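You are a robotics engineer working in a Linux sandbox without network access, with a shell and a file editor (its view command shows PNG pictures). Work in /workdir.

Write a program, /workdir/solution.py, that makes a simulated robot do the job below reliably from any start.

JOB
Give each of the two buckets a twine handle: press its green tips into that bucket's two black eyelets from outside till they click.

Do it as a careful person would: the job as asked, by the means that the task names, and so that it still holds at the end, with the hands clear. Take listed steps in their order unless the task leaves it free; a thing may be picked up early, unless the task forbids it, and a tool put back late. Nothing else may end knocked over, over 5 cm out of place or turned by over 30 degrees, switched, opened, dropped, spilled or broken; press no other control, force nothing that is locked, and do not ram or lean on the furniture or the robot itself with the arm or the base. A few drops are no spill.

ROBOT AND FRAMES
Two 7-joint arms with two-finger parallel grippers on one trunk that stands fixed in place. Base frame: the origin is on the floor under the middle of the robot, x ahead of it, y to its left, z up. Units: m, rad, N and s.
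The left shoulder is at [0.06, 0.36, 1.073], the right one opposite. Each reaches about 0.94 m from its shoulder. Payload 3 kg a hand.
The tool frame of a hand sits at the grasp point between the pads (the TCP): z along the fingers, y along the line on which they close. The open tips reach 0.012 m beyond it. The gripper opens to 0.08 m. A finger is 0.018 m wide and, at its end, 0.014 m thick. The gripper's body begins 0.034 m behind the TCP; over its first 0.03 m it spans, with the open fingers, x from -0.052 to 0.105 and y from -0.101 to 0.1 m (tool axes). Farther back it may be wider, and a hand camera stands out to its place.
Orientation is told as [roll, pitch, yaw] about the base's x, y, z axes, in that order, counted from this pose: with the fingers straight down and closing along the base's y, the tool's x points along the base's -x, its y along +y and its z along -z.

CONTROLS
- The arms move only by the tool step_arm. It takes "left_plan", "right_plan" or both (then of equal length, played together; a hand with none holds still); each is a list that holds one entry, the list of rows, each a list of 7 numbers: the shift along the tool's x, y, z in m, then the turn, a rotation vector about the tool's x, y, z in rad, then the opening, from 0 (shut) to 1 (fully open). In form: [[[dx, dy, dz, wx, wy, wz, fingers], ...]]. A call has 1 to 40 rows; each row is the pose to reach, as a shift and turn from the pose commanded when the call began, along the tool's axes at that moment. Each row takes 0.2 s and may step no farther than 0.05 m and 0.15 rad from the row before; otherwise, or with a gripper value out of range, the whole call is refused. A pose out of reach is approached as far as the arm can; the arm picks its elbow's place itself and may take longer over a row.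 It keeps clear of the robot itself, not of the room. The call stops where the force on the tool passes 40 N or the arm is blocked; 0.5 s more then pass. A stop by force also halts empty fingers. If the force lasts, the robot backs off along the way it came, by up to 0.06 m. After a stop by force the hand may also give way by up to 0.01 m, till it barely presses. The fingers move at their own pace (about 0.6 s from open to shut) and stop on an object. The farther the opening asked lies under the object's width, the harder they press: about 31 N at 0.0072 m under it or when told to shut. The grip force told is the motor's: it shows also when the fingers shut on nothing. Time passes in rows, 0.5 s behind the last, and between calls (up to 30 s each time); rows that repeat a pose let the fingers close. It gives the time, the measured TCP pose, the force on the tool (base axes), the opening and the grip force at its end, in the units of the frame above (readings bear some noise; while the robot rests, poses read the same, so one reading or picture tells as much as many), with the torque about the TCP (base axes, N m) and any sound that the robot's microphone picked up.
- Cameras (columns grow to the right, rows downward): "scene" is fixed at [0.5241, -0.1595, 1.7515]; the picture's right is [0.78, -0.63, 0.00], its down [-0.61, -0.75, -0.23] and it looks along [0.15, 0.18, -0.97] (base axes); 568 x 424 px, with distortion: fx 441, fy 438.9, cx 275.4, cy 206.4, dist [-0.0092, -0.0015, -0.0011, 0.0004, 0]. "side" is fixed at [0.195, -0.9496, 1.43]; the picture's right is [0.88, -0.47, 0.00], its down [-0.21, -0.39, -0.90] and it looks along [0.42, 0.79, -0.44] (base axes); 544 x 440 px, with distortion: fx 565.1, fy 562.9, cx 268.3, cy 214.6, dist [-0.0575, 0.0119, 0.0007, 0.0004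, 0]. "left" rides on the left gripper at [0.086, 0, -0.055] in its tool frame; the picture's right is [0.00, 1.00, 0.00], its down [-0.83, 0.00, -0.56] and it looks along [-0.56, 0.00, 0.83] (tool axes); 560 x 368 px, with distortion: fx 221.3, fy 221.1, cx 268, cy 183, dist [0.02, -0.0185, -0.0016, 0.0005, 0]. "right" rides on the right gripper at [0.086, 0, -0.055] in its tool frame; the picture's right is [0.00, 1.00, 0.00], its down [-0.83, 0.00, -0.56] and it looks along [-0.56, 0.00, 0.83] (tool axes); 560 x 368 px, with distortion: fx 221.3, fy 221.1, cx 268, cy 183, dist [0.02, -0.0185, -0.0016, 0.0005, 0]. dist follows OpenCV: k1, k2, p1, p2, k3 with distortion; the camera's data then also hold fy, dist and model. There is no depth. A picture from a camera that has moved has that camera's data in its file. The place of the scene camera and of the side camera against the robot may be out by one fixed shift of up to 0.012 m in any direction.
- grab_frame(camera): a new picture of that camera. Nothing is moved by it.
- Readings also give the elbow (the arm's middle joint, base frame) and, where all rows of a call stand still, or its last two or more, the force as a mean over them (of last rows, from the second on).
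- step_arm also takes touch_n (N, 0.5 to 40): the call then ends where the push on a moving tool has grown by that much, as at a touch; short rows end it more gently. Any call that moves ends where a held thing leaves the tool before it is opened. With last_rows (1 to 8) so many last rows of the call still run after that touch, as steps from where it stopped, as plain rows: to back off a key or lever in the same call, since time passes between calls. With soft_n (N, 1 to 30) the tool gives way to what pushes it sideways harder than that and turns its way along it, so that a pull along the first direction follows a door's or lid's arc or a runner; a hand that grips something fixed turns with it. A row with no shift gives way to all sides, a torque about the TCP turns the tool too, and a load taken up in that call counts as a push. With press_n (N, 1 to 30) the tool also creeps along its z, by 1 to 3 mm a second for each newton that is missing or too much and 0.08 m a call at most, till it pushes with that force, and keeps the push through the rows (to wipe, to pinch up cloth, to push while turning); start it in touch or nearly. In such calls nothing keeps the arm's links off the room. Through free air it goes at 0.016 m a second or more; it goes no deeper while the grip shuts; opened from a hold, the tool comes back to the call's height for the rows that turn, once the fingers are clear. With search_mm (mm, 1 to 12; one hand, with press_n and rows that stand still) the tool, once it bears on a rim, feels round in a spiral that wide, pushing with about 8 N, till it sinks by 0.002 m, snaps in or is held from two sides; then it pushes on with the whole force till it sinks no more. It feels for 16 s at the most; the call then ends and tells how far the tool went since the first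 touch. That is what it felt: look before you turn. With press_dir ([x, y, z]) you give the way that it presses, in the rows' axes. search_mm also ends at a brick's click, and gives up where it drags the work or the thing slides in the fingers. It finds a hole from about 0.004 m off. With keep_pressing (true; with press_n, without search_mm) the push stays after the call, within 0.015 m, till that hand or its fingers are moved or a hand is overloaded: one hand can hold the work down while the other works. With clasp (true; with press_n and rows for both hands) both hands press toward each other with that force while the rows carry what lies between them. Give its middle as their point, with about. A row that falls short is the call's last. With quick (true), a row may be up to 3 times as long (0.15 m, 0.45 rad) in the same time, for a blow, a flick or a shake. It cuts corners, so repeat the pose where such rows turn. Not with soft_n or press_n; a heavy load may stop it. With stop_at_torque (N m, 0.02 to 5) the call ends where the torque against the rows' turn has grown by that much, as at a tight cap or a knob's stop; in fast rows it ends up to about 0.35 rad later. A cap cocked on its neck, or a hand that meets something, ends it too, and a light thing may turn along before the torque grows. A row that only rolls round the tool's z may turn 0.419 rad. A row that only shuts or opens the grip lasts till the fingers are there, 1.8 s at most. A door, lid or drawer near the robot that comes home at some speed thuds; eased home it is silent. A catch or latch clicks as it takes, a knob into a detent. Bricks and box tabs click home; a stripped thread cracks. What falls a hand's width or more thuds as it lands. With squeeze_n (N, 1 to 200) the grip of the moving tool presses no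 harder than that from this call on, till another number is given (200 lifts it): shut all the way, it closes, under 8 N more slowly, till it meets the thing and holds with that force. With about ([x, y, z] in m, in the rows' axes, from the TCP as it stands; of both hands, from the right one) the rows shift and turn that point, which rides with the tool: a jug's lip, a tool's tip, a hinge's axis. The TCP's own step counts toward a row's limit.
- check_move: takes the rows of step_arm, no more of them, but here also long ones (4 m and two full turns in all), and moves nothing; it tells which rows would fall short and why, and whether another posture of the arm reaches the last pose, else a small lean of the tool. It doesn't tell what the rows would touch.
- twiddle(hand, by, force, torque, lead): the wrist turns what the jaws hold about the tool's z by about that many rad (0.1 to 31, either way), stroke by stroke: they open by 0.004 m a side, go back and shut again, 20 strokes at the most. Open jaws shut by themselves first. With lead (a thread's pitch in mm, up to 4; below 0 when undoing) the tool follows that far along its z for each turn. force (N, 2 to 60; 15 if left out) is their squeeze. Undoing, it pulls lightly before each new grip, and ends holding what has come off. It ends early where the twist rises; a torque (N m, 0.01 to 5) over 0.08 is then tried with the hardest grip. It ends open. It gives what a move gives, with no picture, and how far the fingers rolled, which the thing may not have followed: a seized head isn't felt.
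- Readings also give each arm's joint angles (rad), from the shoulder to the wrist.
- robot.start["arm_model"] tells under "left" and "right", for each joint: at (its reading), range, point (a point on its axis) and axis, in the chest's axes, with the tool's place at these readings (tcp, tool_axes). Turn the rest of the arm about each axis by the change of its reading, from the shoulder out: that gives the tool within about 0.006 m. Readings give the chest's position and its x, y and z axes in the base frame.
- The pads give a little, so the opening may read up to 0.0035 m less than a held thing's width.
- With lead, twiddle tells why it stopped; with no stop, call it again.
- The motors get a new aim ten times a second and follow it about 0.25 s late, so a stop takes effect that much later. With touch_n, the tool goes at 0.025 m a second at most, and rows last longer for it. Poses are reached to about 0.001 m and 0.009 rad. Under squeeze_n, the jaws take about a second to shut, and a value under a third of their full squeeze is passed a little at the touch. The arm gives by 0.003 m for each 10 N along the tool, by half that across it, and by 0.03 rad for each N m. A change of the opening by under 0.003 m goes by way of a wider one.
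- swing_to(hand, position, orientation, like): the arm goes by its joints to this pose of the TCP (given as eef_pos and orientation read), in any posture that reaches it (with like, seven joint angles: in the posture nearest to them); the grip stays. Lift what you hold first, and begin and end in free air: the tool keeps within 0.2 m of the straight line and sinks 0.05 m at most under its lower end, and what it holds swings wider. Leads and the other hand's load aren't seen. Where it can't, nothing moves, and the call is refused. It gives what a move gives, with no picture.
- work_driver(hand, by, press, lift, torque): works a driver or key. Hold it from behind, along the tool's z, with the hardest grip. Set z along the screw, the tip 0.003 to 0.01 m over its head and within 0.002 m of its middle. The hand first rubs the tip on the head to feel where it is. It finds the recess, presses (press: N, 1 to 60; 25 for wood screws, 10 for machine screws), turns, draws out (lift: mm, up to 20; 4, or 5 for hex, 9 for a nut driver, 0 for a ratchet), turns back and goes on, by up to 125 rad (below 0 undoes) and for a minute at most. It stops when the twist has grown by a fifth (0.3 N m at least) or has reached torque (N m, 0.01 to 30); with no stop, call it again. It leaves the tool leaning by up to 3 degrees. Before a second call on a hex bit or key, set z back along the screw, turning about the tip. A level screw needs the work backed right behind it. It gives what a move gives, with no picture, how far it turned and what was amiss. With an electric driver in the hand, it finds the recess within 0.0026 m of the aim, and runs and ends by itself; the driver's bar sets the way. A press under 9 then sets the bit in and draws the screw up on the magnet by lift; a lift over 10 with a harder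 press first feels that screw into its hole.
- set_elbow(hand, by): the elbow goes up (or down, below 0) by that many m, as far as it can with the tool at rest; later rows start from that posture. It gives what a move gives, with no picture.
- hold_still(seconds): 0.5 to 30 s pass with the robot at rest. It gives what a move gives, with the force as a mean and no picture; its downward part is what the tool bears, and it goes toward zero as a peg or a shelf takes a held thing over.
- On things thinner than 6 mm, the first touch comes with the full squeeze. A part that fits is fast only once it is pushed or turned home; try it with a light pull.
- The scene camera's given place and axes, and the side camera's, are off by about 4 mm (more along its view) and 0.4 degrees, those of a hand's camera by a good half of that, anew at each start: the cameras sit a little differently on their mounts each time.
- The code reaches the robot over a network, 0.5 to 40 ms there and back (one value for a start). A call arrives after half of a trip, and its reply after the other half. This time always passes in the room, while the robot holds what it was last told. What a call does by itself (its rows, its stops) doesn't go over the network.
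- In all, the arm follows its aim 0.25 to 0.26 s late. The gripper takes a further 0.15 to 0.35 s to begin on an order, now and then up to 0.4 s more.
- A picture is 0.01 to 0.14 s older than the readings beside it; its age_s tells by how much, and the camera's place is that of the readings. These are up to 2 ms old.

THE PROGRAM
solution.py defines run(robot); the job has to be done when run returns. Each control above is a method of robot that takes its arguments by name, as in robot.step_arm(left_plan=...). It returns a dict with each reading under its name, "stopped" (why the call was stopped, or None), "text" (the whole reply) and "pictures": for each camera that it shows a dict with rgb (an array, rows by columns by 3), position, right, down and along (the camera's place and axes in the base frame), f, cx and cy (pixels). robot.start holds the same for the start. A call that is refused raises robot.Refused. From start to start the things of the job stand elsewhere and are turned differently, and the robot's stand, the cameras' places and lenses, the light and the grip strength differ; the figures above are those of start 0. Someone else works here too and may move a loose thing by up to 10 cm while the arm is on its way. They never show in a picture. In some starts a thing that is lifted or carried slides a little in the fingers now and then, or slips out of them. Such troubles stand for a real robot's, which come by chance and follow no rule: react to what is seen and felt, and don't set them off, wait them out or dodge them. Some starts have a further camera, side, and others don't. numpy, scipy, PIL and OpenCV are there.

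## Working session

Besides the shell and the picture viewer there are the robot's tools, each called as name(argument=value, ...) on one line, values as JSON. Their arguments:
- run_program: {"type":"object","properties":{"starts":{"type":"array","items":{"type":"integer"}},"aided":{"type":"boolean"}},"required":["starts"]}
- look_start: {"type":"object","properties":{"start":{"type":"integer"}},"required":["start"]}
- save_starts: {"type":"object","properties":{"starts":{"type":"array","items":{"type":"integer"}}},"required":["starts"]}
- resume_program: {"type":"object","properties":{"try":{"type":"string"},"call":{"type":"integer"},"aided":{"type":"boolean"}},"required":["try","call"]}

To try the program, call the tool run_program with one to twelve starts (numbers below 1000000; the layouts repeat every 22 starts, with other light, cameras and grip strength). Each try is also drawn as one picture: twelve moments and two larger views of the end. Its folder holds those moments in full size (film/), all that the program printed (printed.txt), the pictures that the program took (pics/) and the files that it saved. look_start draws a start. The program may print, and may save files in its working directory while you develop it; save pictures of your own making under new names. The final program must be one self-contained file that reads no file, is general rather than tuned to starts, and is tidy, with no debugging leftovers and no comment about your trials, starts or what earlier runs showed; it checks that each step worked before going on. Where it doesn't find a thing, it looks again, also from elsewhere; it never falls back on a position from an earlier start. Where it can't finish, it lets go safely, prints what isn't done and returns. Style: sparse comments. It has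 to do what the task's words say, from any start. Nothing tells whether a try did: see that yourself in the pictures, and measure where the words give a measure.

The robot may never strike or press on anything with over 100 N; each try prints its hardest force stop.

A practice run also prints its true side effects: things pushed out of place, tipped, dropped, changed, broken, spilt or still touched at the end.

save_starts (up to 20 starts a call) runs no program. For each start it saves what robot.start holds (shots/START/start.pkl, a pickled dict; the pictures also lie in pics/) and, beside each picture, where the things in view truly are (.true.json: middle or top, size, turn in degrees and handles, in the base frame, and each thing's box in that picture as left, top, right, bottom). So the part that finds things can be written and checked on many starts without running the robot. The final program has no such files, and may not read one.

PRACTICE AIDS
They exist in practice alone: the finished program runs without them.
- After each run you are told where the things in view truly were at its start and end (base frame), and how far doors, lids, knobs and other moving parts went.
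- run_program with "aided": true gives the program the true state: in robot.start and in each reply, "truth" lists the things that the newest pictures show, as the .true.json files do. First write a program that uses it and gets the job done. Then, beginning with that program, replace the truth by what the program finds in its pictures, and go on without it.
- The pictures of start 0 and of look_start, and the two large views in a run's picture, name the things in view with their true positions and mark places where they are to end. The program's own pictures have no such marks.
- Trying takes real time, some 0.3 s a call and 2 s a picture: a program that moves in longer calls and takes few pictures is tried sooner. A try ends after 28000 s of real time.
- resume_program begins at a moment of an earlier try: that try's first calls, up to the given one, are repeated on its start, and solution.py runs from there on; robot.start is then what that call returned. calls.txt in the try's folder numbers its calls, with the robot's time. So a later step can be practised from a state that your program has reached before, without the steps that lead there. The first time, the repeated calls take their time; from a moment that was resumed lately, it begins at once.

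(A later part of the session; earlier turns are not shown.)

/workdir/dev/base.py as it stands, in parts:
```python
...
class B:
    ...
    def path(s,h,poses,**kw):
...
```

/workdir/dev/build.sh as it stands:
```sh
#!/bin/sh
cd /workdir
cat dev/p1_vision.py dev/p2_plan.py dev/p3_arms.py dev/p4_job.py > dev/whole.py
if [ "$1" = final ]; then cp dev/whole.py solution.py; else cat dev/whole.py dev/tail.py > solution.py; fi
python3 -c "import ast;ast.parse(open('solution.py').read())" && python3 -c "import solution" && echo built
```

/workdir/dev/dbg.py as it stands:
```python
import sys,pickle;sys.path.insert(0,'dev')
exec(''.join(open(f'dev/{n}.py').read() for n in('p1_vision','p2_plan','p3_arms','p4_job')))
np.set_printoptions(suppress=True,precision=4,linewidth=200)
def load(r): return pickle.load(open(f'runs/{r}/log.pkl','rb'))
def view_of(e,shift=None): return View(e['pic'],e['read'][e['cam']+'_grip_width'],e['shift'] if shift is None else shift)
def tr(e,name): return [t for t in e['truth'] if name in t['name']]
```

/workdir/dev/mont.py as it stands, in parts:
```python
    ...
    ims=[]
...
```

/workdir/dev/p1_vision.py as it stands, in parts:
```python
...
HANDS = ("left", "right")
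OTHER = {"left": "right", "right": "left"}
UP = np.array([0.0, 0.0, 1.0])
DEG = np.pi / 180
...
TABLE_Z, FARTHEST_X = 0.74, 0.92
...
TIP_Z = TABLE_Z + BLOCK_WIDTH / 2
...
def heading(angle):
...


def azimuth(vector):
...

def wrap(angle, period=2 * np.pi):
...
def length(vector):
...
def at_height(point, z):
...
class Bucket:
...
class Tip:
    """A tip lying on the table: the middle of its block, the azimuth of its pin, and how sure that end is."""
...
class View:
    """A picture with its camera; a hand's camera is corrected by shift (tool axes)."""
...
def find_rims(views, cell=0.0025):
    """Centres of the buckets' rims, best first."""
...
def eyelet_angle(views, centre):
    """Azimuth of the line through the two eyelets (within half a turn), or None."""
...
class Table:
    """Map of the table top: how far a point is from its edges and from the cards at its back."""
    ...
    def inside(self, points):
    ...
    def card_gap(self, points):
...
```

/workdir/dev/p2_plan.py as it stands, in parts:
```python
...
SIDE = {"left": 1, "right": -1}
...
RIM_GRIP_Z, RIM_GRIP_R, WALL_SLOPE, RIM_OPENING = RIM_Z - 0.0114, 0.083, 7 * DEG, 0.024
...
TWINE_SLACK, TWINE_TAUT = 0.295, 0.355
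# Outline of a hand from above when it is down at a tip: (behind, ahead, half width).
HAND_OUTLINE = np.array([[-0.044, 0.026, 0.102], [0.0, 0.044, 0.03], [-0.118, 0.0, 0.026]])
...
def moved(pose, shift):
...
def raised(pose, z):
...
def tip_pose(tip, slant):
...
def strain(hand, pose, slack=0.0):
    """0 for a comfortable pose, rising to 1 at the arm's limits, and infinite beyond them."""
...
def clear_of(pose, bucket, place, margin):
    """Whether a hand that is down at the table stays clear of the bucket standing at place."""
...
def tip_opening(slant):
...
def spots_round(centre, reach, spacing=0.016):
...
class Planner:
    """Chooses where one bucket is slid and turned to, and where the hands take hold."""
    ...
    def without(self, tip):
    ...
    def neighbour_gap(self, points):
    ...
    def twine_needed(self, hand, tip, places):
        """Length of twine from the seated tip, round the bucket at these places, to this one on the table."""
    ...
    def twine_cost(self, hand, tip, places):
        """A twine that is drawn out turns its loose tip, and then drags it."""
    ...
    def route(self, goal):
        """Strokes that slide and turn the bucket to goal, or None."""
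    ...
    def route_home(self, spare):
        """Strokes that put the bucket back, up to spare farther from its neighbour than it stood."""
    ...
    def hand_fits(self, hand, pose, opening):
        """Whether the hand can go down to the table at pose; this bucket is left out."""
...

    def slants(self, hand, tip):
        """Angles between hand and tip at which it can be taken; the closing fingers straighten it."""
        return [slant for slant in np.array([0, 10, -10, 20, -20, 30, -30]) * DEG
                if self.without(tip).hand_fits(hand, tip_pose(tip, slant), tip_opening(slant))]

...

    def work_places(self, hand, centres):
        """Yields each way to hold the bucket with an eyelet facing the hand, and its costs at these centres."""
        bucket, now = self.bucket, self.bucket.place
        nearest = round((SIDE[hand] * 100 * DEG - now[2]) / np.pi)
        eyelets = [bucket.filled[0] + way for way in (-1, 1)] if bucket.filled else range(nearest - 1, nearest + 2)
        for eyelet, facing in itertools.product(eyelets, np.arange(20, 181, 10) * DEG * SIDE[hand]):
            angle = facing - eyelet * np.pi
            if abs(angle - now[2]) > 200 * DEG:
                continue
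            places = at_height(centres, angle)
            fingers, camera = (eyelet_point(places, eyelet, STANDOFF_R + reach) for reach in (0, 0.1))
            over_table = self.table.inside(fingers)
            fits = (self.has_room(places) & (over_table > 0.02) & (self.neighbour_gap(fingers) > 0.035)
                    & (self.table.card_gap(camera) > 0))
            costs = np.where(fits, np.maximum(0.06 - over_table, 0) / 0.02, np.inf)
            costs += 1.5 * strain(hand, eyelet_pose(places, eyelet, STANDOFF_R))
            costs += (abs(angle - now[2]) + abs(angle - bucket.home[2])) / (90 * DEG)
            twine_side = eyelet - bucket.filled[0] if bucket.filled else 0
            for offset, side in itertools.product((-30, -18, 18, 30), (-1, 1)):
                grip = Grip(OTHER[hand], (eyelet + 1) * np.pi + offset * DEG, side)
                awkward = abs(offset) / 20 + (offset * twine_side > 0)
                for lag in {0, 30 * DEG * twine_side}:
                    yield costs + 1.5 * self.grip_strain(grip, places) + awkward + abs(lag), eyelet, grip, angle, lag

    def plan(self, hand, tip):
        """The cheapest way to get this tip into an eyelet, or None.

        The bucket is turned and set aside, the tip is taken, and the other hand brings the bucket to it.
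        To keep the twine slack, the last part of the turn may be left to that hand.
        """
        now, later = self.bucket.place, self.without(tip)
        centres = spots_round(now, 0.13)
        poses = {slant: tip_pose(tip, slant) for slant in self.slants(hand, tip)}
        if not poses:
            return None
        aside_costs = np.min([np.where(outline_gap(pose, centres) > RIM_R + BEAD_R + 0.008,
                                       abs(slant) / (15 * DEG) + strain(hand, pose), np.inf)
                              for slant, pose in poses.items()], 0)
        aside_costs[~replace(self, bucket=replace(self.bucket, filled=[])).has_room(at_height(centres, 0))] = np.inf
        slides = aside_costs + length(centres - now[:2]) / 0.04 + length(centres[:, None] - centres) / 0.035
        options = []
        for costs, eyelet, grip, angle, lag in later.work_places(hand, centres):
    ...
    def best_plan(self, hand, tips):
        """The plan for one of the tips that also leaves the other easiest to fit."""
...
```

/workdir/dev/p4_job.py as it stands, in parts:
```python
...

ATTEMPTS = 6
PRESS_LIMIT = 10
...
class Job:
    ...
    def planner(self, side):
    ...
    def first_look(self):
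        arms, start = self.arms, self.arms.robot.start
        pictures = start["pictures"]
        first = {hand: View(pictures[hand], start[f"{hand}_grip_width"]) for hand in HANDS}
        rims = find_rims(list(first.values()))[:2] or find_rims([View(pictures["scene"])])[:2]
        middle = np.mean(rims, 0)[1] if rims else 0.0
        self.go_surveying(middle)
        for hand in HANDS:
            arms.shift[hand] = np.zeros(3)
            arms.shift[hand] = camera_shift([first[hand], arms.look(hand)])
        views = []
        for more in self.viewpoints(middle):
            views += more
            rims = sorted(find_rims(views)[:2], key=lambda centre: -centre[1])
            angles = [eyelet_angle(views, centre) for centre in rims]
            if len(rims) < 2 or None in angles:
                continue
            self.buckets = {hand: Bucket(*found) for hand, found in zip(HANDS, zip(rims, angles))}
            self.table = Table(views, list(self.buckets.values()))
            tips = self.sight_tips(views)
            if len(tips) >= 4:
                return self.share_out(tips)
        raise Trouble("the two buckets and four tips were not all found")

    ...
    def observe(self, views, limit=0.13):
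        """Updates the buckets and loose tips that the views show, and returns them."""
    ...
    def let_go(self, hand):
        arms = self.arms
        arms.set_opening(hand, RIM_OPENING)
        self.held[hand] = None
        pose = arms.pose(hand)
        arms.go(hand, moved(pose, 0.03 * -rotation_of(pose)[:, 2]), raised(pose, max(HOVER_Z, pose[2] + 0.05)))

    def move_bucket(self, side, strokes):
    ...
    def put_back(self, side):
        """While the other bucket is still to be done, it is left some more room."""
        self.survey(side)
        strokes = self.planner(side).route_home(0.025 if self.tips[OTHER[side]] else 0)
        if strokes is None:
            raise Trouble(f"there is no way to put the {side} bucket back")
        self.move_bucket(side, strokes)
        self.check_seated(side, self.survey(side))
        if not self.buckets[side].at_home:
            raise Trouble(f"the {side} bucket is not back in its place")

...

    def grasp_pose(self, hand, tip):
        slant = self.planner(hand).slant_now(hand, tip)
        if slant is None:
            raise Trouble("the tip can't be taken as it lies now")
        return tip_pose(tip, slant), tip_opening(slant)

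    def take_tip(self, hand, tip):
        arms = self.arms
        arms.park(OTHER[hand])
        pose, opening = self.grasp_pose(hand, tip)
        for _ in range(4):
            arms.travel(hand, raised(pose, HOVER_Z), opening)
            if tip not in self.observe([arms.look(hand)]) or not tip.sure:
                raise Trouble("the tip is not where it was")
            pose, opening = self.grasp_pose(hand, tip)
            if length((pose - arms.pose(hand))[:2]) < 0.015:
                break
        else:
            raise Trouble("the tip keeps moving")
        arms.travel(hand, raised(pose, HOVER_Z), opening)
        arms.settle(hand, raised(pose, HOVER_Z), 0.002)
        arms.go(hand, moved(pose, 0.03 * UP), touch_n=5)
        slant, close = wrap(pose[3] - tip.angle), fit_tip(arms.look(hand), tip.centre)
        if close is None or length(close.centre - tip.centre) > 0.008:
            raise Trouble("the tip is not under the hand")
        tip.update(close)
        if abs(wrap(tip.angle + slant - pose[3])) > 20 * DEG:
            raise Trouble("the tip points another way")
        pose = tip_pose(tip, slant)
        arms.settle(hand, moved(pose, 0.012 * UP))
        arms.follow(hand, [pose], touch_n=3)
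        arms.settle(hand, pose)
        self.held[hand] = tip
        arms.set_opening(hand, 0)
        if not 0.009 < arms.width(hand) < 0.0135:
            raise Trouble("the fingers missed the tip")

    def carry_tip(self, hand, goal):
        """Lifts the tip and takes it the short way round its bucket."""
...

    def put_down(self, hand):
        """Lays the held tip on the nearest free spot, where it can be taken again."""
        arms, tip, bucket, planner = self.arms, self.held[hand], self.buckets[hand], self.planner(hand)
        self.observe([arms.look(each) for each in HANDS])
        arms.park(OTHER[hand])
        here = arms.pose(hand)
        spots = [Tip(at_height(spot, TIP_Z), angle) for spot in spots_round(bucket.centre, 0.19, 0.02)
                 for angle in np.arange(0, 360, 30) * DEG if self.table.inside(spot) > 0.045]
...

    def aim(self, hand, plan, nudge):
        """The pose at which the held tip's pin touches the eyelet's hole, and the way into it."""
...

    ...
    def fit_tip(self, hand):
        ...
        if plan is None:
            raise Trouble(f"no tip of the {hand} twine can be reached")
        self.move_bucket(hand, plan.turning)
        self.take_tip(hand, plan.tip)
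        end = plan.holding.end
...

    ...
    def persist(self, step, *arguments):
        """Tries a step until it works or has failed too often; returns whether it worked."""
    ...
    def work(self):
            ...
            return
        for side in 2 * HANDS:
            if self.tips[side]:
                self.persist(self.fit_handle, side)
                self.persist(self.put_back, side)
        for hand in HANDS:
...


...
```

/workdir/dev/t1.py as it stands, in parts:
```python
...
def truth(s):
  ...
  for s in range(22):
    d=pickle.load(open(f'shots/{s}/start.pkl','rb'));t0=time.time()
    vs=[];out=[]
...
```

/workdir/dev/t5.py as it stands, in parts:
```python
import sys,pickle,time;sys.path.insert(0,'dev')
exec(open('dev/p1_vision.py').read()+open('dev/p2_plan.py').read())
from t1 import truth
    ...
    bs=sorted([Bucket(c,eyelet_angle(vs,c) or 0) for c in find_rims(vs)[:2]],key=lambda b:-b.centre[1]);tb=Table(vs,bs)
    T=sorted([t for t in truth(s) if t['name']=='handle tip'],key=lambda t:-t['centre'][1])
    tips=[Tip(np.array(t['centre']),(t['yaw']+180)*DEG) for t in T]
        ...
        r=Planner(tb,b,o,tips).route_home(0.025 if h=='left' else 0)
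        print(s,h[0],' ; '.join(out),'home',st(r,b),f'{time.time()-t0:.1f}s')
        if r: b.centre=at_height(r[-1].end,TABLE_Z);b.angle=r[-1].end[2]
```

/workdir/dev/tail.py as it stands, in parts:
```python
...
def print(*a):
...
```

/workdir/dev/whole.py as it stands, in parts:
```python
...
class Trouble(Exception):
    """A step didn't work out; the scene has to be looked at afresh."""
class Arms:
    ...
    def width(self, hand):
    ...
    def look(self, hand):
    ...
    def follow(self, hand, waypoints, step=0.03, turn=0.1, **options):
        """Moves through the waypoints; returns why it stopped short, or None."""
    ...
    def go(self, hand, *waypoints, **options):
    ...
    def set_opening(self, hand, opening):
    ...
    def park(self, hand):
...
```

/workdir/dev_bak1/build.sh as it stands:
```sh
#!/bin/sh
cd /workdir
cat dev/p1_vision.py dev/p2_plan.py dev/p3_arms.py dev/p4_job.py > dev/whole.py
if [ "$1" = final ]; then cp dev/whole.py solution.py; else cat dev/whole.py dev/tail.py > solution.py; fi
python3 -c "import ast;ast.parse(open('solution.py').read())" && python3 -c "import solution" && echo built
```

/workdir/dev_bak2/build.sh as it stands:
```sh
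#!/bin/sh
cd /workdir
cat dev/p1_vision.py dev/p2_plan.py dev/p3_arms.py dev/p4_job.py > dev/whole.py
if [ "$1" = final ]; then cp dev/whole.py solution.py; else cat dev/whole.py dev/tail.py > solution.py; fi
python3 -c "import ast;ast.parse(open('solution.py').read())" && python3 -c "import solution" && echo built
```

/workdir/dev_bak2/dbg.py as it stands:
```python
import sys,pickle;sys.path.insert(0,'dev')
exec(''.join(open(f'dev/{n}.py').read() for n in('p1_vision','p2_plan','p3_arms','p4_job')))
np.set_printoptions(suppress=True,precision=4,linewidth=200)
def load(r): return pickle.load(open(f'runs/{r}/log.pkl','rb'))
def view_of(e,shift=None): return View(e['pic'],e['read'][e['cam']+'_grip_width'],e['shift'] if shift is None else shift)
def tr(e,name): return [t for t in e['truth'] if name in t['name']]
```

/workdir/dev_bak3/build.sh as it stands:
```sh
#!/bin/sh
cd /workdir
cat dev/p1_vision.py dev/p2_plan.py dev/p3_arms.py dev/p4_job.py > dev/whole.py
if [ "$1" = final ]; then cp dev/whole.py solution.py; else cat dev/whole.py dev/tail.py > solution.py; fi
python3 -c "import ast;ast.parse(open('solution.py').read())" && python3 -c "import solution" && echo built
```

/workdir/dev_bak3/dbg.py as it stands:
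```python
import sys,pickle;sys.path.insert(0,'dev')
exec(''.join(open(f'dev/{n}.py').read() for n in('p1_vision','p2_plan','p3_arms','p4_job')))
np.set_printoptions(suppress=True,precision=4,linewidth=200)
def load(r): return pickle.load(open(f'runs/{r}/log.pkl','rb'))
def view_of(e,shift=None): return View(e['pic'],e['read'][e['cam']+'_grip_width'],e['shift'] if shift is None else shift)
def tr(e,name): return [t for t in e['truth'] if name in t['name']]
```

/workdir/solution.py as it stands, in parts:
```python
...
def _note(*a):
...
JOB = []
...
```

```bash
cd /workdir && python3 - <<'E'
p=open('dev/p2_plan.py').read()
def rep(a,b):
    global p
    assert p.count(a)==1,(a,p.count(a))
    p=p.replace(a,b)
rep('''# Outline of a hand''','''# Angles between hand and tip: those that leave the pin pointing ahead, and all that give a hold.
PIN_AHEAD = np.array([0, 10, -10, 20, -20, 30, -30]) * DEG
ANY_HOLD = np.concatenate([PIN_AHEAD, PIN_AHEAD + np.pi, np.array([90, -90, 80, -80, 100, -100]) * DEG])
# Outline of a hand''')
a=p.index('    def slants(');b=p.index('    def work_places(')
p=p[:a]+'''    def tip_holds(self, hand, tip, slants):
        """The poses, by slant, at which the hand fits round the tip; the closing fingers straighten it."""
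        poses = {slant: tip_pose(tip, slant) for slant in slants}
        return {slant: pose for slant, pose in poses.items() if self.without(tip).hand_fits(hand, pose, tip_opening(slant))}

    def slant_now(self, hand, tip, slants):
        """The first slant at which the tip can be taken as the bucket stands now, or None."""
        return next((slant for slant, pose in self.tip_holds(hand, tip, slants).items()
                     if clear_of(pose, self.bucket, self.bucket.place, 0.003)), None)

    def route_clear(self, hand, tip):
        """The shortest strokes after which the tip can be held in some way, or None."""
        now, poses = self.bucket.place, self.tip_holds(hand, tip, ANY_HOLD).values()
        goals = np.vstack([at_height(spots_round(now, 0.1), now[2] + turn * DEG) for turn in (0, -45, 45)])
        costs = length((goals - now) / [0.02, 0.02, 20 * DEG]) + np.minimum(self.twine_cost(hand, tip, goals), 6)
        routes = (self.route(goal) for goal in goals[np.argsort(costs)]
                  if any(clear_of(pose, self.bucket, goal, 0.008) for pose in poses))
        return next((strokes for strokes in routes if strokes is not None), None)

    def resting_place(self, hand, slant):
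        """How to lay down a tip that is held at this slant, so that it is easy to fit from there; or None."""
        bucket, outward = self.bucket, SIDE[hand] * np.pi / 2

        def cost(spot):
            slack = self.twine_needed(hand, spot, bucket.place) < TWINE_SLACK
            return (abs(wrap(azimuth(spot.centre - bucket.centre) - outward)) + strain(hand, tip_pose(spot, 0))
                    + length(spot.centre - bucket.centre) / 0.1 + (0 if slack else 10))

        def free(pose):
            return clear_of(pose, bucket, bucket.place, 0.02) and self.hand_fits(hand, pose, 0.06)

        def effort(spot):
            plan = replace(self, loose_tips=[*self.loose_tips, spot]).plan(hand, spot)
            return cost(spot) + (plan.cost if plan else 20)

        spots = [Tip(at_height(point, TIP_Z), angle * DEG) for point in spots_round(bucket.centre, 0.22, 0.03)
                 for angle in range(0, 360, 30) if self.table.inside(point) > 0.045]
        spots = (spot for spot in sorted(spots, key=cost) if free(tip_pose(spot, 0)) and free(tip_pose(spot, slant)))
        return min(itertools.islice(spots, 10), key=effort, default=None)

'''+p[b:]
rep('''        poses = {slant: tip_pose(tip, slant) for slant in self.slants(hand, tip)}
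        if not poses:''','''        poses = self.tip_holds(hand, tip, PIN_AHEAD)
        if not poses:''')
open('dev/p2_plan.py','w').write(p)

p=open('dev/p4_job.py').read()
rep('''    def grasp_pose(self, hand, tip):
        slant = self.planner(hand).slant_now(hand, tip)
''','''    def grasp_pose(self, hand, tip, slants):
        slant = self.planner(hand).slant_now(hand, tip, slants)
''')
rep('''    def take_tip(self, hand, tip):
        arms = self.arms
        arms.park(OTHER[hand])
        pose, opening = self.grasp_pose(hand, tip)
''','''    def take_tip(self, hand, tip, slants):
        """Grips the tip at one of these slants; returns the angle between them once the fingers are shut."""
        arms = self.arms
        arms.park(OTHER[hand])
        pose, opening = self.grasp_pose(hand, tip, slants)
''')
rep('''            if tip not in self.observe([arms.look(hand)]) or not tip.sure:
                raise Trouble("the tip is not where it was")
            pose, opening = self.grasp_pose(hand, tip)
''','''            if tip not in self.observe([arms.look(hand)]):
                raise Trouble("the tip is not where it was")
            pose, opening = self.grasp_pose(hand, tip, slants)
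''')
rep('''        if abs(wrap(tip.angle + slant - pose[3])) > 20 * DEG:
            raise''','''        if abs(wrap(tip.angle + slant - pose[3])) > 20 * DEG or (slants is PIN_AHEAD and not tip.sure):
            raise''')
rep('''        if not 0.009 < arms.width(hand) < 0.0135:
            raise Trouble("the fingers missed the tip")
''','''        slant -= wrap(slant, np.pi / 2)
        if not 0.009 < arms.width(hand) < 0.0135 + 0.02 * abs(np.sin(slant)):
            raise Trouble("the fingers missed the tip")
        return slant
''')
a=p.index('    def put_down(');b=p.index('    def aim(')
p=p[:a]+'''    def put_down(self, hand, slant=0.0):
        """Lays the held tip where it can be taken again."""
        arms, tip = self.arms, self.held[hand]
        self.observe([arms.look(each) for each in HANDS])
        arms.park(OTHER[hand])
        spot = self.planner(hand).resting_place(hand, slant)
        if spot is None:
            raise Trouble("there is no room to lay the tip down")
        pose = tip_pose(spot, slant)
        self.carry_tip(hand, pose)
        arms.go(hand, raised(pose, arms.pose(hand)[2]))
        arms.go(hand, moved(pose, 0.02 * UP), touch_n=5)
        arms.follow(hand, [pose], touch_n=2)
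        tip.centre, tip.angle, tip.evidence = spot.centre, spot.angle, 0.0
        self.let_go(hand)

    def shift_tip(self, hand):
        """Takes a tip that lies awkwardly, in whatever way the hand fits, and lays it down better."""
        for tip in self.tips[hand]:
            strokes = self.planner(hand).route_clear(hand, tip)
            if strokes is not None:
                self.move_bucket(hand, strokes)
                return self.put_down(hand, self.take_tip(hand, tip, ANY_HOLD))

'''+p[b:]
rep('''            raise Trouble(f"no tip of the {hand} twine can be reached")
''','''            self.shift_tip(hand)
            raise Trouble(f"no tip of the {hand} twine could be fitted from where it lay")
''')
rep('''self.take_tip(hand, plan.tip)''','''self.take_tip(hand, plan.tip, PIN_AHEAD)''')
rep('''        arms.set_opening(hand, RIM_OPENING)
        self.held[hand] = None
''','''        arms.set_opening(hand, max(RIM_OPENING, arms.width(hand) + 0.012))
        self.held[hand] = None
''')
rep('''        for side in 2 * HANDS:
            if self.tips[side]:
                self.persist(self.fit_handle, side)
''','''        for side in 2 * HANDS:
            if self.tips[side] or not self.buckets[side].at_home:
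                self.persist(self.fit_handle, side)
''')
rep("ATTEMPTS = 6","ATTEMPTS = 8")
open('dev/p4_job.py','w').write(p)
E
cat > dev/t13.py <<'E'
"""random poses of a dropped second tip: is there a plan, or a rescue followed by a plan?"""
import sys,pickle,time,collections;sys.path.insert(0,'dev')
exec(open('dev/p1_vision.py').read()+open('dev/p2_plan.py').read())
from t1 import truth
rng=np.random.default_rng(int(sys.argv[1]));C=collections.Counter()
for s in range(0,22,2):
    d=pickle.load(open(f'shots/{s}/start.pkl','rb'))
    vs=[View(d['pictures'][h],d[h+'_grip_width']) for h in HANDS]
    bs=sorted([Bucket(c,eyelet_angle(vs,c) or 0) for c in find_rims(vs)[:2]],key=lambda b:-b.centre[1]);tb=Table(vs,bs)
    T=sorted([t for t in truth(s) if t['name']=='handle tip'],key=lambda t:-t['centre'][1])
    tips=[Tip(np.array(t['centre']),(t['yaw']+180)*DEG) for t in T]
    if s in(1,2,3,8,16,17): tips[0].angle=-150*DEG;tips[1].angle=-150*DEG
    for h,b,o,mine in(('left',bs[0],bs[1],tips[:2]),('right',bs[1],bs[0],tips[2:])):
        b.handled_from=b.place
        for k in range(2):
            p=Planner(tb,b,o,tips).best_plan(h,mine)
            mine.remove(p.tip);tips=[t for t in tips if t is not p.tip];b.centre=at_height(p.holding.end,TABLE_Z);b.angle=p.holding.end[2]
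            n=0
            while k and n<4:
                t=Tip(at_height(b.centre+rng.uniform(.085,.22)*heading(SIDE[h]*np.pi/2+rng.uniform(-2,2)),TIP_Z),rng.uniform(-np.pi,np.pi))
                P=Planner(tb,b,o,tips+[t])
                if P.twine_needed(h,t,b.place)>.36 or tb.inside(t.centre)<.01 or tb.card_gap(t.centre)<.01 or P.neighbour_gap(t.centre)<0: continue
                n+=1;t0=time.time();q=P.plan(h,t)
                if q: C['plan']+=1;continue
                r=P.route_clear(h,t)
                if r is None: C['stuck']+=1;print('stuck',s,h,np.round(t.centre[:2],3),round(t.angle/DEG),np.round(b.place,2),len(P.tip_holds(h,t,ANY_HOLD)));continue
                bb=replace(b,centre=at_height(r[-1].end,TABLE_Z),angle=r[-1].end[2]) if r else b
                sl=Planner(tb,bb,o,tips+[t]).slant_now(h,t,ANY_HOLD);sl-=wrap(sl,np.pi/2)
                spot=Planner(tb,bb,o,tips).resting_place(h,sl)
                q=spot and Planner(tb,bb,o,tips+[spot]).plan(h,spot)
                C[f'rescue{abs(wrap(sl))/DEG:.0f}'+('+move' if r else '')+('' if q else ' NOPLAN')]+=1
                if not q or rng.random()<.2: print(s,h,round(sl/DEG),spot and (np.round(spot.centre-bb.centre,3)[:2],round(spot.angle/DEG),round(float(Planner(tb,bb,o,tips).twine_needed(h,spot,bb.place)),3)),q and round(q.cost,1),f'{time.time()-t0:.1f}s')
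            b.filled.append(p.eyelet)
        r=Planner(tb,b,o,tips).route_home(0.025 if h=='left' else 0)
        if r: b.centre=at_height(r[-1].end,TABLE_Z);b.angle=r[-1].end[2]
print(C)
E
python3 dev/t13.py 0
```

```text
stuck 0 right [ 0.725 -0.115] 9 [ 0.65 -0.05 -0.7 ] 18
4 left 90 (array([0.  , 0.21]), 180, 0.306) 1.6 2.5s
stuck 4 left [0.711 0.09 ] 140 [0.61 0.03 0.52] 16
stuck 4 left [0.723 0.037] -76 [0.61 0.03 0.52] 6
stuck 6 left [0.843 0.156] -34 [ 0.65  0.13 -1.22] 0
stuck 6 left [0.847 0.073] 116 [ 0.65  0.13 -1.22] 0
6 left 180 (array([0.12, 0.18]), 270, 0.263) 2.6 1.9s
stuck 8 right [ 0.711 -0.146] -148 [ 0.64 -0.09 -0.7 ] 17
stuck 10 left [0.581 0.064] -109 [ 0.61 -0.03  0.7 ] 17
stuck 10 left [0.654 0.098] 15 [ 0.61 -0.03  0.7 ] 17
stuck 10 right [ 0.844 -0.119] 124 [ 0.66 -0.19  1.22] 0
stuck 10 right [ 0.846 -0.171] -9 [ 0.66 -0.19  1.22] 0
stuck 12 left [0.749 0.04 ] -9 [ 0.61  0.06 -1.4 ] 3
12 left 180 (array([0.15, 0.15]), 270, 0.314) 2.2 3.1s
stuck 12 left [0.74  0.092] -39 [ 0.61  0.06 -1.4 ] 17
12 right 180 (array([ 0.  , -0.21]), 0, 0.306) 1.6 3.6s
12 right -90 (array([ 0.  , -0.21]), 90, 0.306) 2.0 3.5s
stuck 14 left [0.709 0.21 ] 27 [ 0.63  0.16 -1.4 ] 17
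14 left -90 (array([-0.12,  0.15]), 0, 0.347) 6.2 1.3s
18 right 180 (array([ 0.  , -0.21]), 0, 0.287) 2.7 3.5s
Counter({'plan': 59, 'stuck': 13, 'rescue180+move': 9, 'rescue90+move': 6, 'rescue90': 1})
```

```bash
cd /workdir && python3 - <<'E'
p=open('dev/p2_plan.py').read()
def rep(a,b):
    global p
    assert p.count(a)==1,(a,p.count(a))
    p=p.replace(a,b)
rep("at_height(spots_round(now, 0.1), now[2] + turn * DEG)","at_height(spots_round(now, 0.17), now[2] + turn * DEG)")
rep('''            slack = self.twine_needed(hand, spot, bucket.place) < TWINE_SLACK
            return (abs(wrap(azimuth(spot.centre - bucket.centre) - outward)) + strain(hand, tip_pose(spot, 0))
                    + length(spot.centre - bucket.centre) / 0.1 + (0 if slack else 10))
''','''            offset, needed = spot.centre - bucket.centre, self.twine_needed(hand, spot, bucket.place)
            return (abs(wrap(azimuth(offset) - outward)) + length(offset) / 0.1 + strain(hand, tip_pose(spot, 0))
                    + max(needed - TWINE_SLACK + 0.02, 0) / 0.015)
''')
rep("clear_of(pose, bucket, bucket.place, 0.02) and self.hand_fits(hand, pose, 0.06)","clear_of(pose, bucket, bucket.place, 0.012) and self.hand_fits(hand, pose, 0.06)")
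rep("if self.table.inside(point) > 0.045]","if self.table.inside(point) > 0.035]")
open('dev/p2_plan.py','w').write(p)
p=open('dev/p4_job.py').read()
rep('''        strokes = self.planner(side).route_home(0.025 if self.tips[OTHER[side]] else 0)
        if strokes is None:
''','''        planner, spare = self.planner(side), 0.025 if self.tips[OTHER[side]] else 0
        strokes = planner.route_home(spare) or replace(planner, loose_tips=self.tips[OTHER[side]]).route_home(spare)
        if strokes is None:
''')
open('dev/p4_job.py','w').write(p)
E
sed -i 's/rng.random()<.2/rng.random()<.7/' dev/t13.py; python3 dev/t13.py 0
```

```text
0 left 180 (array([-0.12,  0.15]), 270, 0.28) 3.8 3.0s
0 right 180 (array([-0.03, -0.21]), 0, 0.31) 1.5 4.2s
0 right 180 (array([-0.06, -0.18]), 30, 0.279) 1.7 3.2s
stuck 2 right [ 0.853 -0.112] -126 [ 0.64 -0.17  1.22] 0
stuck 4 left [0.663 0.105] -25 [0.61 0.03 0.52] 18
stuck 6 left [0.828 0.051] -49 [ 0.65  0.13 -1.22] 0
stuck 6 left [0.844 0.087] -43 [ 0.65  0.13 -1.22] 0
stuck 10 left [0.699 0.076] 178 [ 0.61 -0.03  0.7 ] 18
10 left 90 (array([-0.06,  0.18]), 240, 0.279) 2.1 3.0s
stuck 10 right [ 0.856 -0.184] 30 [ 0.66 -0.19  1.22] 0
stuck 12 left [0.818 0.041] 71 [ 0.61  0.06 -1.4 ] 0
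12 right -90 (array([-0.03, -0.18]), 120, 0.272) 1.7 3.3s
18 right 180 (array([-0.06, -0.18]), 30, 0.248) 2.2 3.7s
Counter({'plan': 68, 'rescue180+move': 9, 'stuck': 7, 'rescue90+move': 3, 'rescue90': 1})
```

```bash
cd /workdir && cat > dev/faults2.py <<'E'

# ---- practice-only: force a re-laying of each tip, with a reversed or end hold
FAULT = dict(done=set())
_bp2 = Planner.best_plan
_any = ANY_HOLD
def _b2(self, hand, tips):
    global ANY_HOLD
    n = sum(len(b.filled) for b in JOB[0].buckets.values())
    if n in FAULT["done"]:
        ANY_HOLD = _any
        return _bp2(self, hand, tips)
    FAULT["done"].add(n)
    m = (n + n // 2 + int(JOB[0].arms.robot.start["left_eef_pos"][0] * 1e4)) % 2
    ANY_HOLD = _any[7:14] if m else _any[14:]
    _note("FAULT force shift", m)
Planner.best_plan = _b2
E
dev/build.sh && cat dev/faults2.py >> solution.py
```

```text
built
```

run_program(starts=[9,16], aided=true)

```text
start 9: the program ran to its end; ended at 1616 s after 736 calls; force stops 0; side effects: none; picture: runs/019_start9/film.png
truly, at the start (base frame, m): tipped twine middle [0.696, 0.143, 0.742]; handle tip middle [0.589, 0.089, 0.746], turned -21.0 degrees; handle tip middle [0.606, 0.133, 0.746], turned -21.0 degrees; tipped twine middle [0.753, -0.387, 0.742]; handle tip middle [0.645, -0.348, 0.746], turned -7.0 degrees; handle tip middle [0.639, -0.396, 0.746], turned -7.0 degrees; eyelet bucket middle [0.71, -0.185, 0.812], turned 147.0 degrees; eyelet bucket middle [0.758, 0.018, 0.812], turned 101.0 degrees; orange treat box left inner wall middle [0.688, -0.467, 0.741], turned to 0.0 degrees (shut 90.0, open 0.0); orange treat box left wall top middle [0.688, -0.494, 0.741], turned to -0.0 degrees (shut 90.0, open 0.0)
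truly, at the end (base frame, m): tipped twine middle [0.347, 0.292, 0.007]; handle tip middle [0.311, 0.343, 0.01], turned -66.0 degrees; handle tip middle [0.323, 0.134, 0.01], turned 49.0 degrees; tipped twine middle [0.709, -0.243, 0.804]; handle tip middle [0.611, -0.226, 0.87], turned 45.0 degrees; handle tip middle [0.794, -0.19, 0.87], turned -110.0 degrees; orange treat box left front ear middle [0.613, -0.528, 0.741], turned to -0.0 degrees (shut 90.0, open 0.0); orange treat box left inner wall middle [0.688, -0.467, 0.741], turned to 0.0 degrees (shut 90.0, open 0.0); orange treat box left wall top middle [0.688, -0.494, 0.741], turned to -0.0 degrees (shut 90.0, open 0.0); orange treat box left outer wall middle [0.688, -0.522, 0.741], turned to -0.0 degrees (shut 90.0, open 0.0); eyelet bucket middle [0.703, -0.208, 0.812], turned 146.0 degrees; orange treat box front wall middle [0.612, -0.63, 0.741], turned to 0.0 degrees (shut 90.0, open 0.0); orange treat box middle [0.688, -0.63, 0.741], turned -90.0 degrees; orange treat box left back ear middle [0.763, -0.528, 0.741], turned to 0.0 degrees (shut 90.0, open 0.0); orange treat box right front ear middle [0.613, -0.732, 0.741], turned to -0.0 degrees (shut 90.0, open 0.0); orange treat box back wall middle [0.764, -0.63, 0.741], turned to -0.0 degrees (shut 90.0, open 0.0)
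truly, parts that move: orange treat box left inner wall turns from 90 (shut) to 0 (open) degrees: 0 at the start, 0 to 0 on the way, 0 at the end; orange treat box left wall top turns from 90 (shut) to 0 (open) degrees: -0 at the start, -0 to -0 on the way, -0 at the end; orange treat box left front ear turns from 90 (shut) to 0 (open) degrees: -0 at the start, -0 to -0 on the way, -0 at the end; orange treat box left outer wall turns from 90 (shut) to 0 (open) degrees: -0 at the start, -0 to -0 on the way, -0 at the end; orange treat box left back ear turns from 90 (shut) to 0 (open) degrees: 0 at the start, 0 to 0 on the way, 0 at the end; orange treat box left lid wing turns from 90 (shut) to 0 (open) degrees: 0 at the start, 0 to 0 on the way, 0 at the end; orange treat box front wall turns from 90 (shut) to 0 (open) degrees: 0 at the start, 0 to 0 on the way, 0 at the end; orange treat box back wall turns from 90 (shut) to 0 (open) degrees: -0 at the start, -0 to -0 on the way, -0 at the end
Trouble: no tip of the left twine could be fitted from where it lay.
Trouble: the tip is not where it was.
Trouble: the tip is not where it was.
Trouble: the tip is not where it was.
Trouble: the tip is not where it was.
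Trouble: the tip is not where it was.
Trouble: the tip is not where it was.
Trouble: the tip is not where it was.
Trouble: no tip of the right twine could be fitted from where it lay.
Trouble: the tip is not where it was.
Trouble: the tip is not where it was.
Trouble: the tip is not where it was.
Trouble: the tip is not where it was.
Trouble: the tip is not where it was.
Trouble: the tip is not where it was.
Trouble: the tip is not where it was.
Trouble: the tip is not where it was.
Not done: 2 of the left bucket's eyelets got no tip.

start 16: the program ran to its end; ended at 564 s after 352 calls; force stops 0; side effects: none; picture: runs/019_start16/film.png
truly, at the start (base frame, m): tipped twine middle [0.819, 0.291, 0.713]; handle tip middle [0.763, 0.21, 0.746], turned -105.0 degrees; handle tip middle [0.745, 0.255, 0.746], turned 21.0 degrees; tipped twine middle [0.71, -0.277, 0.742]; handle tip middle [0.596, -0.268, 0.746], turned 7.0 degrees; handle tip middle [0.602, -0.315, 0.746], turned 7.0 degrees; eyelet bucket middle [0.71, 0.075, 0.812], turned 123.0 degrees; eyelet bucket middle [0.729, -0.137, 0.812], turned 153.0 degrees
truly, at the end (base frame, m): tipped twine middle [0.718, 0.132, 0.804]; handle tip middle [0.619, 0.121, 0.87], turned -40.0 degrees; handle tip middle [0.802, 0.08, 0.87], turned -83.0 degrees; tipped twine middle [0.74, -0.169, 0.802]; handle tip middle [0.638, -0.166, 0.87], turned -123.0 degrees; handle tip middle [0.815, -0.108, 0.87], turned -110.0 degrees; orange treat box left front ear middle [0.613, -0.478, 0.741], turned to -0.0 degrees (shut 90.0, open 0.0); orange treat box left inner wall middle [0.688, -0.417, 0.741], turned to 0.0 degrees (shut 90.0, open 0.0); orange treat box left wall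 top middle [0.688, -0.444, 0.741], turned to -0.0 degrees (shut 90.0, open 0.0); orange treat box left outer wall middle [0.688, -0.472, 0.741], turned to -0.0 degrees (shut 90.0, open 0.0); orange treat box front wall middle [0.612, -0.58, 0.741], turned to 0.0 degrees (shut 90.0, open 0.0); orange treat box middle [0.688, -0.58, 0.741], turned -90.0 degrees; orange treat box left back ear middle [0.763, -0.478, 0.741], turned to 0.0 degrees (shut 90.0, open 0.0); orange treat box right front ear middle [0.613, -0.682, 0.741], turned to -0.0 degrees (shut 90.0, open 0.0); orange treat box back wall middle [0.764, -0.58, 0.741], turned to -0.0 degrees (shut 90.0, open 0.0); eyelet bucket middle [0.727, -0.137, 0.812], turned 153.0 degrees
truly, parts that move: orange treat box left inner wall turns from 90 (shut) to 0 (open) degrees: 0 at the start, 0 to 0 on the way, 0 at the end; orange treat box left wall top turns from 90 (shut) to 0 (open) degrees: -0 at the start, -0 to -0 on the way, -0 at the end; orange treat box left front ear turns from 90 (shut) to 0 (open) degrees: -0 at the start, -0 to -0 on the way, -0 at the end; orange treat box left outer wall turns from 90 (shut) to 0 (open) degrees: -0 at the start, -0 to -0 on the way, -0 at the end; orange treat box left back ear turns from 90 (shut) to 0 (open) degrees: 0 at the start, 0 to 0 on the way, 0 at the end; orange treat box left lid wing turns from 90 (shut) to 0 (open) degrees: 0 at the start, 0 to 0 on the way, 0 at the end; orange treat box front wall turns from 90 (shut) to 0 (open) degrees: 0 at the start, 0 to 0 on the way, 0 at the end; orange treat box right front ear turns from 90 (shut) to 0 (open) degrees: -0 at the start, -0 to -0 on the way, -0 at the end
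Trouble: no tip of the left twine could be fitted from where it lay.
Trouble: no tip of the left twine could be fitted from where it lay.
Trouble: no tip of the right twine could be fitted from where it lay.
Trouble: no tip of the right twine could be fitted from where it lay.
```

```bash
cd /workdir && sed -n 8,75p runs/019_start9/trace.txt | cut -c1-200 | grep -v "rows.*w 0.0\(79\|8\)"; python3 - <<'E'
exec(open('dev/dbg.py').read())
L=load('019_start9')
for i,e in enumerate(L[:14]): print(i,e['name'],e['cam'],[np.round(t['centre'],3).tolist() for t in tr(e,'handle tip') if t['centre'][1]>-0.1])
E
```

```text
>> share_out
> survey left
  [7] pic 4 left
  [8] pic 5 right
    obs B[  0.7561   0.0155 -33.8617] B[ 0.7087 -0.1857 12.5236] T(0.6086,0.1301,158,e1.63) T(0.5913,0.0853,158,e1.26) T(0.6476,-0.3488,170,e0.13) T(0.6417,-0.3968,168,e0.19)
> fit_tip left
FAULT force shift 0
>> shift_tip left
>>> move_bucket left
>>>> make_stroke left
>>>>> grip_bucket left
  [10] t13.1 right 24 rows [0.6969, -0.0538, 0.9458] [ -7  -1 131] F [0.3, 0.9, -0.7] w 0.0238   
  [11] t13.8 right 1 rows [0.6986, -0.0435, 0.944] [ -7   0 136] F [-0.2, -0.2, -0.8] w 0.0238   
  [12] pic 6 right
    obs B[  0.7561   0.0174 -33.9155]
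  [13] t14.9 right 2 rows [0.6961, -0.045, 0.9069] [ -7   0 136] F [0.5, -0.2, 0.6] w 0.0238   
  [14] t16.9 right 2 rows [0.6987, -0.0421, 0.8715] [ -7   0 136] F [1.0, -0.1, 0.3] w 0.0238 {'touch_n': 4}  
  [15] t18.0 right 1 rows [0.6987, -0.0423, 0.8715] [ -7   0 136] F [1.0, 0.3, -0.4] w 0.0005   
  [16] t19.5 right 4 rows [0.6993, -0.059, 0.8712] [ -7   0 136] F [-0.2, 0.2, 1.3] w 0.0005   
>>>> let_go right
  [17] t20.7 right 1 rows [0.6993, -0.0594, 0.8706] [ -7   0 136] F [0.8, -0.1, -0.3] w 0.0243   
  [18] t22.0 right 4 rows [0.7, -0.0594, 0.9444] [ -7   0 136] F [0.4, 0.9, -0.2] w 0.0243   
>>> take_tip left
  [19] t25.7 right 16 rows [0.4981, -0.4192, 1.0301] [ 0  0 45] F [-0.7, -0.1, 0.4] w 0.0243   
  [20] t28.5 left 11 rows [0.613, 0.1314, 0.9416] [   0   -8 -102] F [-0.8, 0.4, -0.1] w 0.0569   
  [21] pic 7 left
    obs T(0.6090,0.1306,155,e1.02) T(0.5915,0.0863,157,e0.84)
  [22] t29.5 left 1 rows [0.612, 0.1299, 0.9429] [   0   -8 -105] F [0.3, -0.5, 0.3] w 0.0569   
  [23] t36.3 left 6 rows [0.6122, 0.1306, 0.7867] [   0   -8 -105] F [0.9, 0.3, -1.1] w 0.0569 {'touch_n': 5}  
  [24] pic 8 left
  [25] t37.2 left 1 rows [0.6134, 0.1316, 0.7724] [  -1   -8 -101] F [-1.0, -0.7, 0.3] w 0.0569   
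  [26] t37.9 left 1 rows [0.613, 0.1331, 0.7674] [   0   -8 -101] F [0.2, -1.6, 0.1] w 0.0569   
  [27] t38.6 left 1 rows [0.6134, 0.1321, 0.7677] [   0   -8 -101] F [0.3, -0.6, 0.0] w 0.0569   
  [28] t39.6 left 1 rows [0.6143, 0.1315, 0.7556] [   0   -8 -101] F [-1.2, -0.5, 0.9] w 0.0569 {'touch_n': 3}  
  [29] t40.4 left 1 rows [0.6129, 0.1321, 0.7559] [   0   -8 -100] F [-0.3, 0.1, 0.4] w 0.0569   
  [30] t42.2 left 1 rows [0.6129, 0.132, 0.7558] [   0   -8 -100] F [0.1, -0.9, -1.0] w 0.0255   
>>> put_down left
  [31] pic 9 left
  [32] pic 10 right
    obs B[ 0.7087 -0.1857 12.5236] T(0.5895,0.0862,164,e0.56) T(0.6473,-0.3490,-179,e0.23) T(0.6411,-0.3969,178,e0.28)
>>>> carry_tip left
  [33] t50.9 left 24 rows [0.6924, 0.1773, 0.879] [  0  -7 -50] F [-0.1, 0.6, -0.9] w 0.0255   
  [34] t52.6 left 6 rows [0.7292, 0.1863, 0.8795] [  0  -8 -30] F [0.9, -0.1, -0.3] w 0.0255   
  [35] t53.3 left 1 rows [0.7279, 0.1846, 0.8794] [  0  -8 -30] F [-0.4, 0.2, 0.9] w 0.0255   
  [36] t58.0 left 4 rows [0.7288, 0.1845, 0.7764] [  0  -8 -30] F [0.5, 0.3, -0.9] w 0.0255 {'touch_n': 5}  
  [37] t59.7 left 1 rows [0.7269, 0.1865, 0.7567] [  0  -8 -30] F [-0.2, 0.7, 1.7] w 0.0255 {'touch_n': 2} stopped in row 1 (left hand): the force on the tool changed by as much as was asked; the comm
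>>>> let_go left
  [38] t60.8 left 1 rows [0.7269, 0.1865, 0.7566] [  0  -8 -30] F [0.3, -0.6, -0.2] w 0.0371   
  [39] t63.0 left 8 rows [0.7256, 0.1876, 0.9436] [  0  -8 -30] F [0.4, -0.1, -0.5] w 0.0371   ['heard: thud, thud']
PRINT Trouble: no tip of the left twine could be fitted from where it lay.
> free_hands
> survey left
  [42] pic 11 left
  [43] pic 12 right
    obs B[  0.7569   0.0015 -32.9969] B[ 0.7087 -0.1856 12.2643] T(0.6476,-0.3485,170,e0.34) T(0.6415,-0.3962,173,e0.45)
  [46] pic 13 left
    obs B[  0.7566   0.001  -34.5037] B[ 0.7087 -0.1856 12.2643] T(0.6476,-0.3485,170,e0.45) T(0.6415,-0.3962,173,e0.62)
  [49] pic 14 right
    obs B[  0.7566   0.001  -34.5037] B[ 0.7091 -0.186  11.947 ] T(0.6476,-0.3485,170,e0.55) T(0.6417,-0.3974,171,e0.85)
0 3 first_look left [[0.589, 0.089, 0.746], [0.606, 0.133, 0.746]]
1 4 first_look right [[0.589, 0.089, 0.746], [0.606, 0.133, 0.746]]
2 5 first_look left [[0.589, 0.089, 0.746], [0.606, 0.133, 0.746]]
3 6 first_look right [[0.589, 0.089, 0.746], [0.606, 0.133, 0.746]]
4 7 survey left [[0.589, 0.089, 0.746], [0.606, 0.133, 0.746]]
5 8 survey right [[0.589, 0.089, 0.746], [0.606, 0.133, 0.746]]
6 12 make_stroke/grip_bucket right [[0.589, 0.089, 0.746], [0.606, 0.133, 0.746]]
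7 21 shift_tip/take_tip left [[0.589, 0.089, 0.746], [0.606, 0.133, 0.746]]
8 24 shift_tip/take_tip left [[0.589, 0.089, 0.746], [0.606, 0.133, 0.746]]
9 31 shift_tip/put_down left [[0.589, 0.089, 0.746], [0.611, 0.136, 0.746]]
10 32 shift_tip/put_down right [[0.589, 0.089, 0.746], [0.611, 0.136, 0.746]]
11 42 survey left [[0.311, 0.343, 0.01], [0.323, 0.134, 0.01]]
12 43 survey right [[0.311, 0.343, 0.01], [0.323, 0.134, 0.01]]
13 46 survey left [[0.311, 0.343, 0.01], [0.323, 0.134, 0.01]]
```

```bash
cd /workdir && python3 dev/mont.py 019_start9 2 "[8,9]" 1.2; grep -h "put_down" -B2 runs/019_start16/trace.txt runs/019_start9/trace.txt | grep " w " | cut -c1-140; grep -n "FAULT" runs/019_start16/trace.txt runs/019_start9/trace.txt; python3 - <<'E'
import re
for s in (9,16):
    L=open(f'/workdir/runs/019_start{s}/trace.txt').read().split('\n')
    for i,l in enumerate(L):
        if 'put_down' in l:
            j=next(k for k in range(i,len(L)) if 'let_go' in L[k]);print(s,L[j-1][:110]);print('   ',next(x for x in L[j:] if 'obs' in x)[:220])
E
```

```text
  [27] t31.7 left 1 rows [0.7505, 0.2576, 0.7553] [ 0 -8 21] F [0.1, -0.5, -0.8] w 0.0275 {'touch_n': 3}  
  [28] t32.8 left 1 rows [0.7504, 0.2576, 0.7553] [ 0 -8 21] F [0.5, -0.3, -0.2] w 0.0112   
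  [107] t169.5 left 1 rows [0.6464, 0.2428, 0.7549] [   0   -8 -119] F [0.6, 0.2, 0.6] w 0.0577 {'touch_n': 3}  
  [108] t171.1 left 1 rows [0.6466, 0.2423, 0.7549] [   0   -8 -119] F [0.9, 0.1, 0.2] w 0.0305   
  [194] t313.0 right 1 rows [0.6028, -0.2676, 0.7543] [ 0 -8 96] F [0.0, -0.8, -0.1] w 0.0574 {'touch_n': 3}  
  [195] t314.4 right 1 rows [0.6031, -0.2681, 0.7543] [ 0 -8 96] F [0.6, 1.0, 1.1] w 0.0301   
  [269] t425.1 right 1 rows [0.6104, -0.315, 0.7551] [ 0 -8  9] F [-0.2, -0.6, -0.1] w 0.0282   
  [270] t426.4 right 1 rows [0.6103, -0.315, 0.7551] [ 0 -8  9] F [0.1, 0.5, 0.4] w 0.0113   
  [29] t40.4 left 1 rows [0.6129, 0.1321, 0.7559] [   0   -8 -100] F [-0.3, 0.1, 0.4] w 0.0569   
  [30] t42.2 left 1 rows [0.6129, 0.132, 0.7558] [   0   -8 -100] F [0.1, -0.9, -1.0] w 0.0255   
  [368] t790.9 right 1 rows [0.6525, -0.3487, 0.7551] [ 0 -8 14] F [0.4, 0.1, 0.4] w 0.0313   
  [369] t792.0 right 1 rows [0.6525, -0.3487, 0.7551] [ 0 -8 14] F [0.3, -0.3, -0.3] w 0.0112   
runs/019_start16/trace.txt:14:FAULT force shift 1
runs/019_start16/trace.txt:147:FAULT force shift 0
runs/019_start16/trace.txt:288:FAULT force shift 0
runs/019_start16/trace.txt:402:FAULT force shift 1
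runs/019_start9/trace.txt:14:FAULT force shift 0
runs/019_start9/trace.txt:531:FAULT force shift 1
runs/019_start9/trace.txt:720:FAULT force shift 1
9   [37] t59.7 left 1 rows [0.7269, 0.1865, 0.7567] [  0  -8 -30] F [-0.2, 0.7, 1.7] w 0.0255 {'touch_n': 2} sto
        obs B[  0.7569   0.0015 -32.9969] B[ 0.7087 -0.1856 12.2643] T(0.6476,-0.3485,170,e0.34) T(0.6415,-0.3962,173,e0.45)
9   [376] t810.0 right 1 rows [0.7094, -0.3819, 0.7565] [  0  -8 -60] F [0.2, -0.8, 0.4] w 0.0111 {'touch_n': 2}
        obs B[  0.7649   0.0396 -34.1134] B[  0.7066  -0.1685 -61.0036] T(0.7045,-0.3758,124,e0.09)
16   [36] t55.2 left 1 rows [0.6479, 0.2425, 0.7554] [  0  -8 150] F [0.3, 0.3, -0.5] w 0.0112 {'touch_n': 2}  
        obs B[  0.7103   0.0592 -14.53  ] B[ 0.7278 -0.1377 19.3531] T(0.6513,0.2408,-28,e0.55) T(0.7669,0.2108,-161,e0.70) T(0.5986,-0.2677,-173,e1.82) T(0.6045,-0.3156,-173,e1.36)
16   [114] t185.9 left 1 rows [0.6155, 0.2541, 0.7558] [   0   -8 -120] F [-0.6, -0.7, 0.4] w 0.0305 {'touch_n': 
        obs B[  0.6795   0.0735 -59.1824] B[ 0.728  -0.1373 19.1671] T(0.6169,0.2524,-23,e0.60) T(0.5982,-0.2678,-174,e1.86) T(0.6044,-0.3155,-175,e1.30)
16   [202] t332.2 right 1 rows [0.6997, -0.3189, 0.7553] [ 0 -8 30] F [0.1, -0.3, 1.2] w 0.0301 {'touch_n': 2}  
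        obs B[  0.7108   0.0994 -14.6317] B[ 0.7281 -0.138  19.1826] T(0.6983,-0.3190,124,e0.53) T(0.6058,-0.3161,-173,e1.15)
16   [277] t445.3 right 1 rows [0.7277, -0.352, 0.7548] [  0  -8 -60] F [0.3, 0.1, 1.1] w 0.0113 {'touch_n': 2} s
        obs B[  0.7111   0.0994 -14.6357] B[ 0.7254 -0.1374 99.101 ] T(0.7250,-0.3495,125,e0.43)Traceback (most recent call last):
  File "/workdir/dev/mont.py", line 8, in <module>
    L=pickle.load(open(sys.argv[1]+'/log.pkl','rb'))
                  ~~~~^^^^^^^^^^^^^^^^^^^^^^^^^^^^^
FileNotFoundError: [Errno 2] No such file or directory: '019_start9/log.pkl'
```

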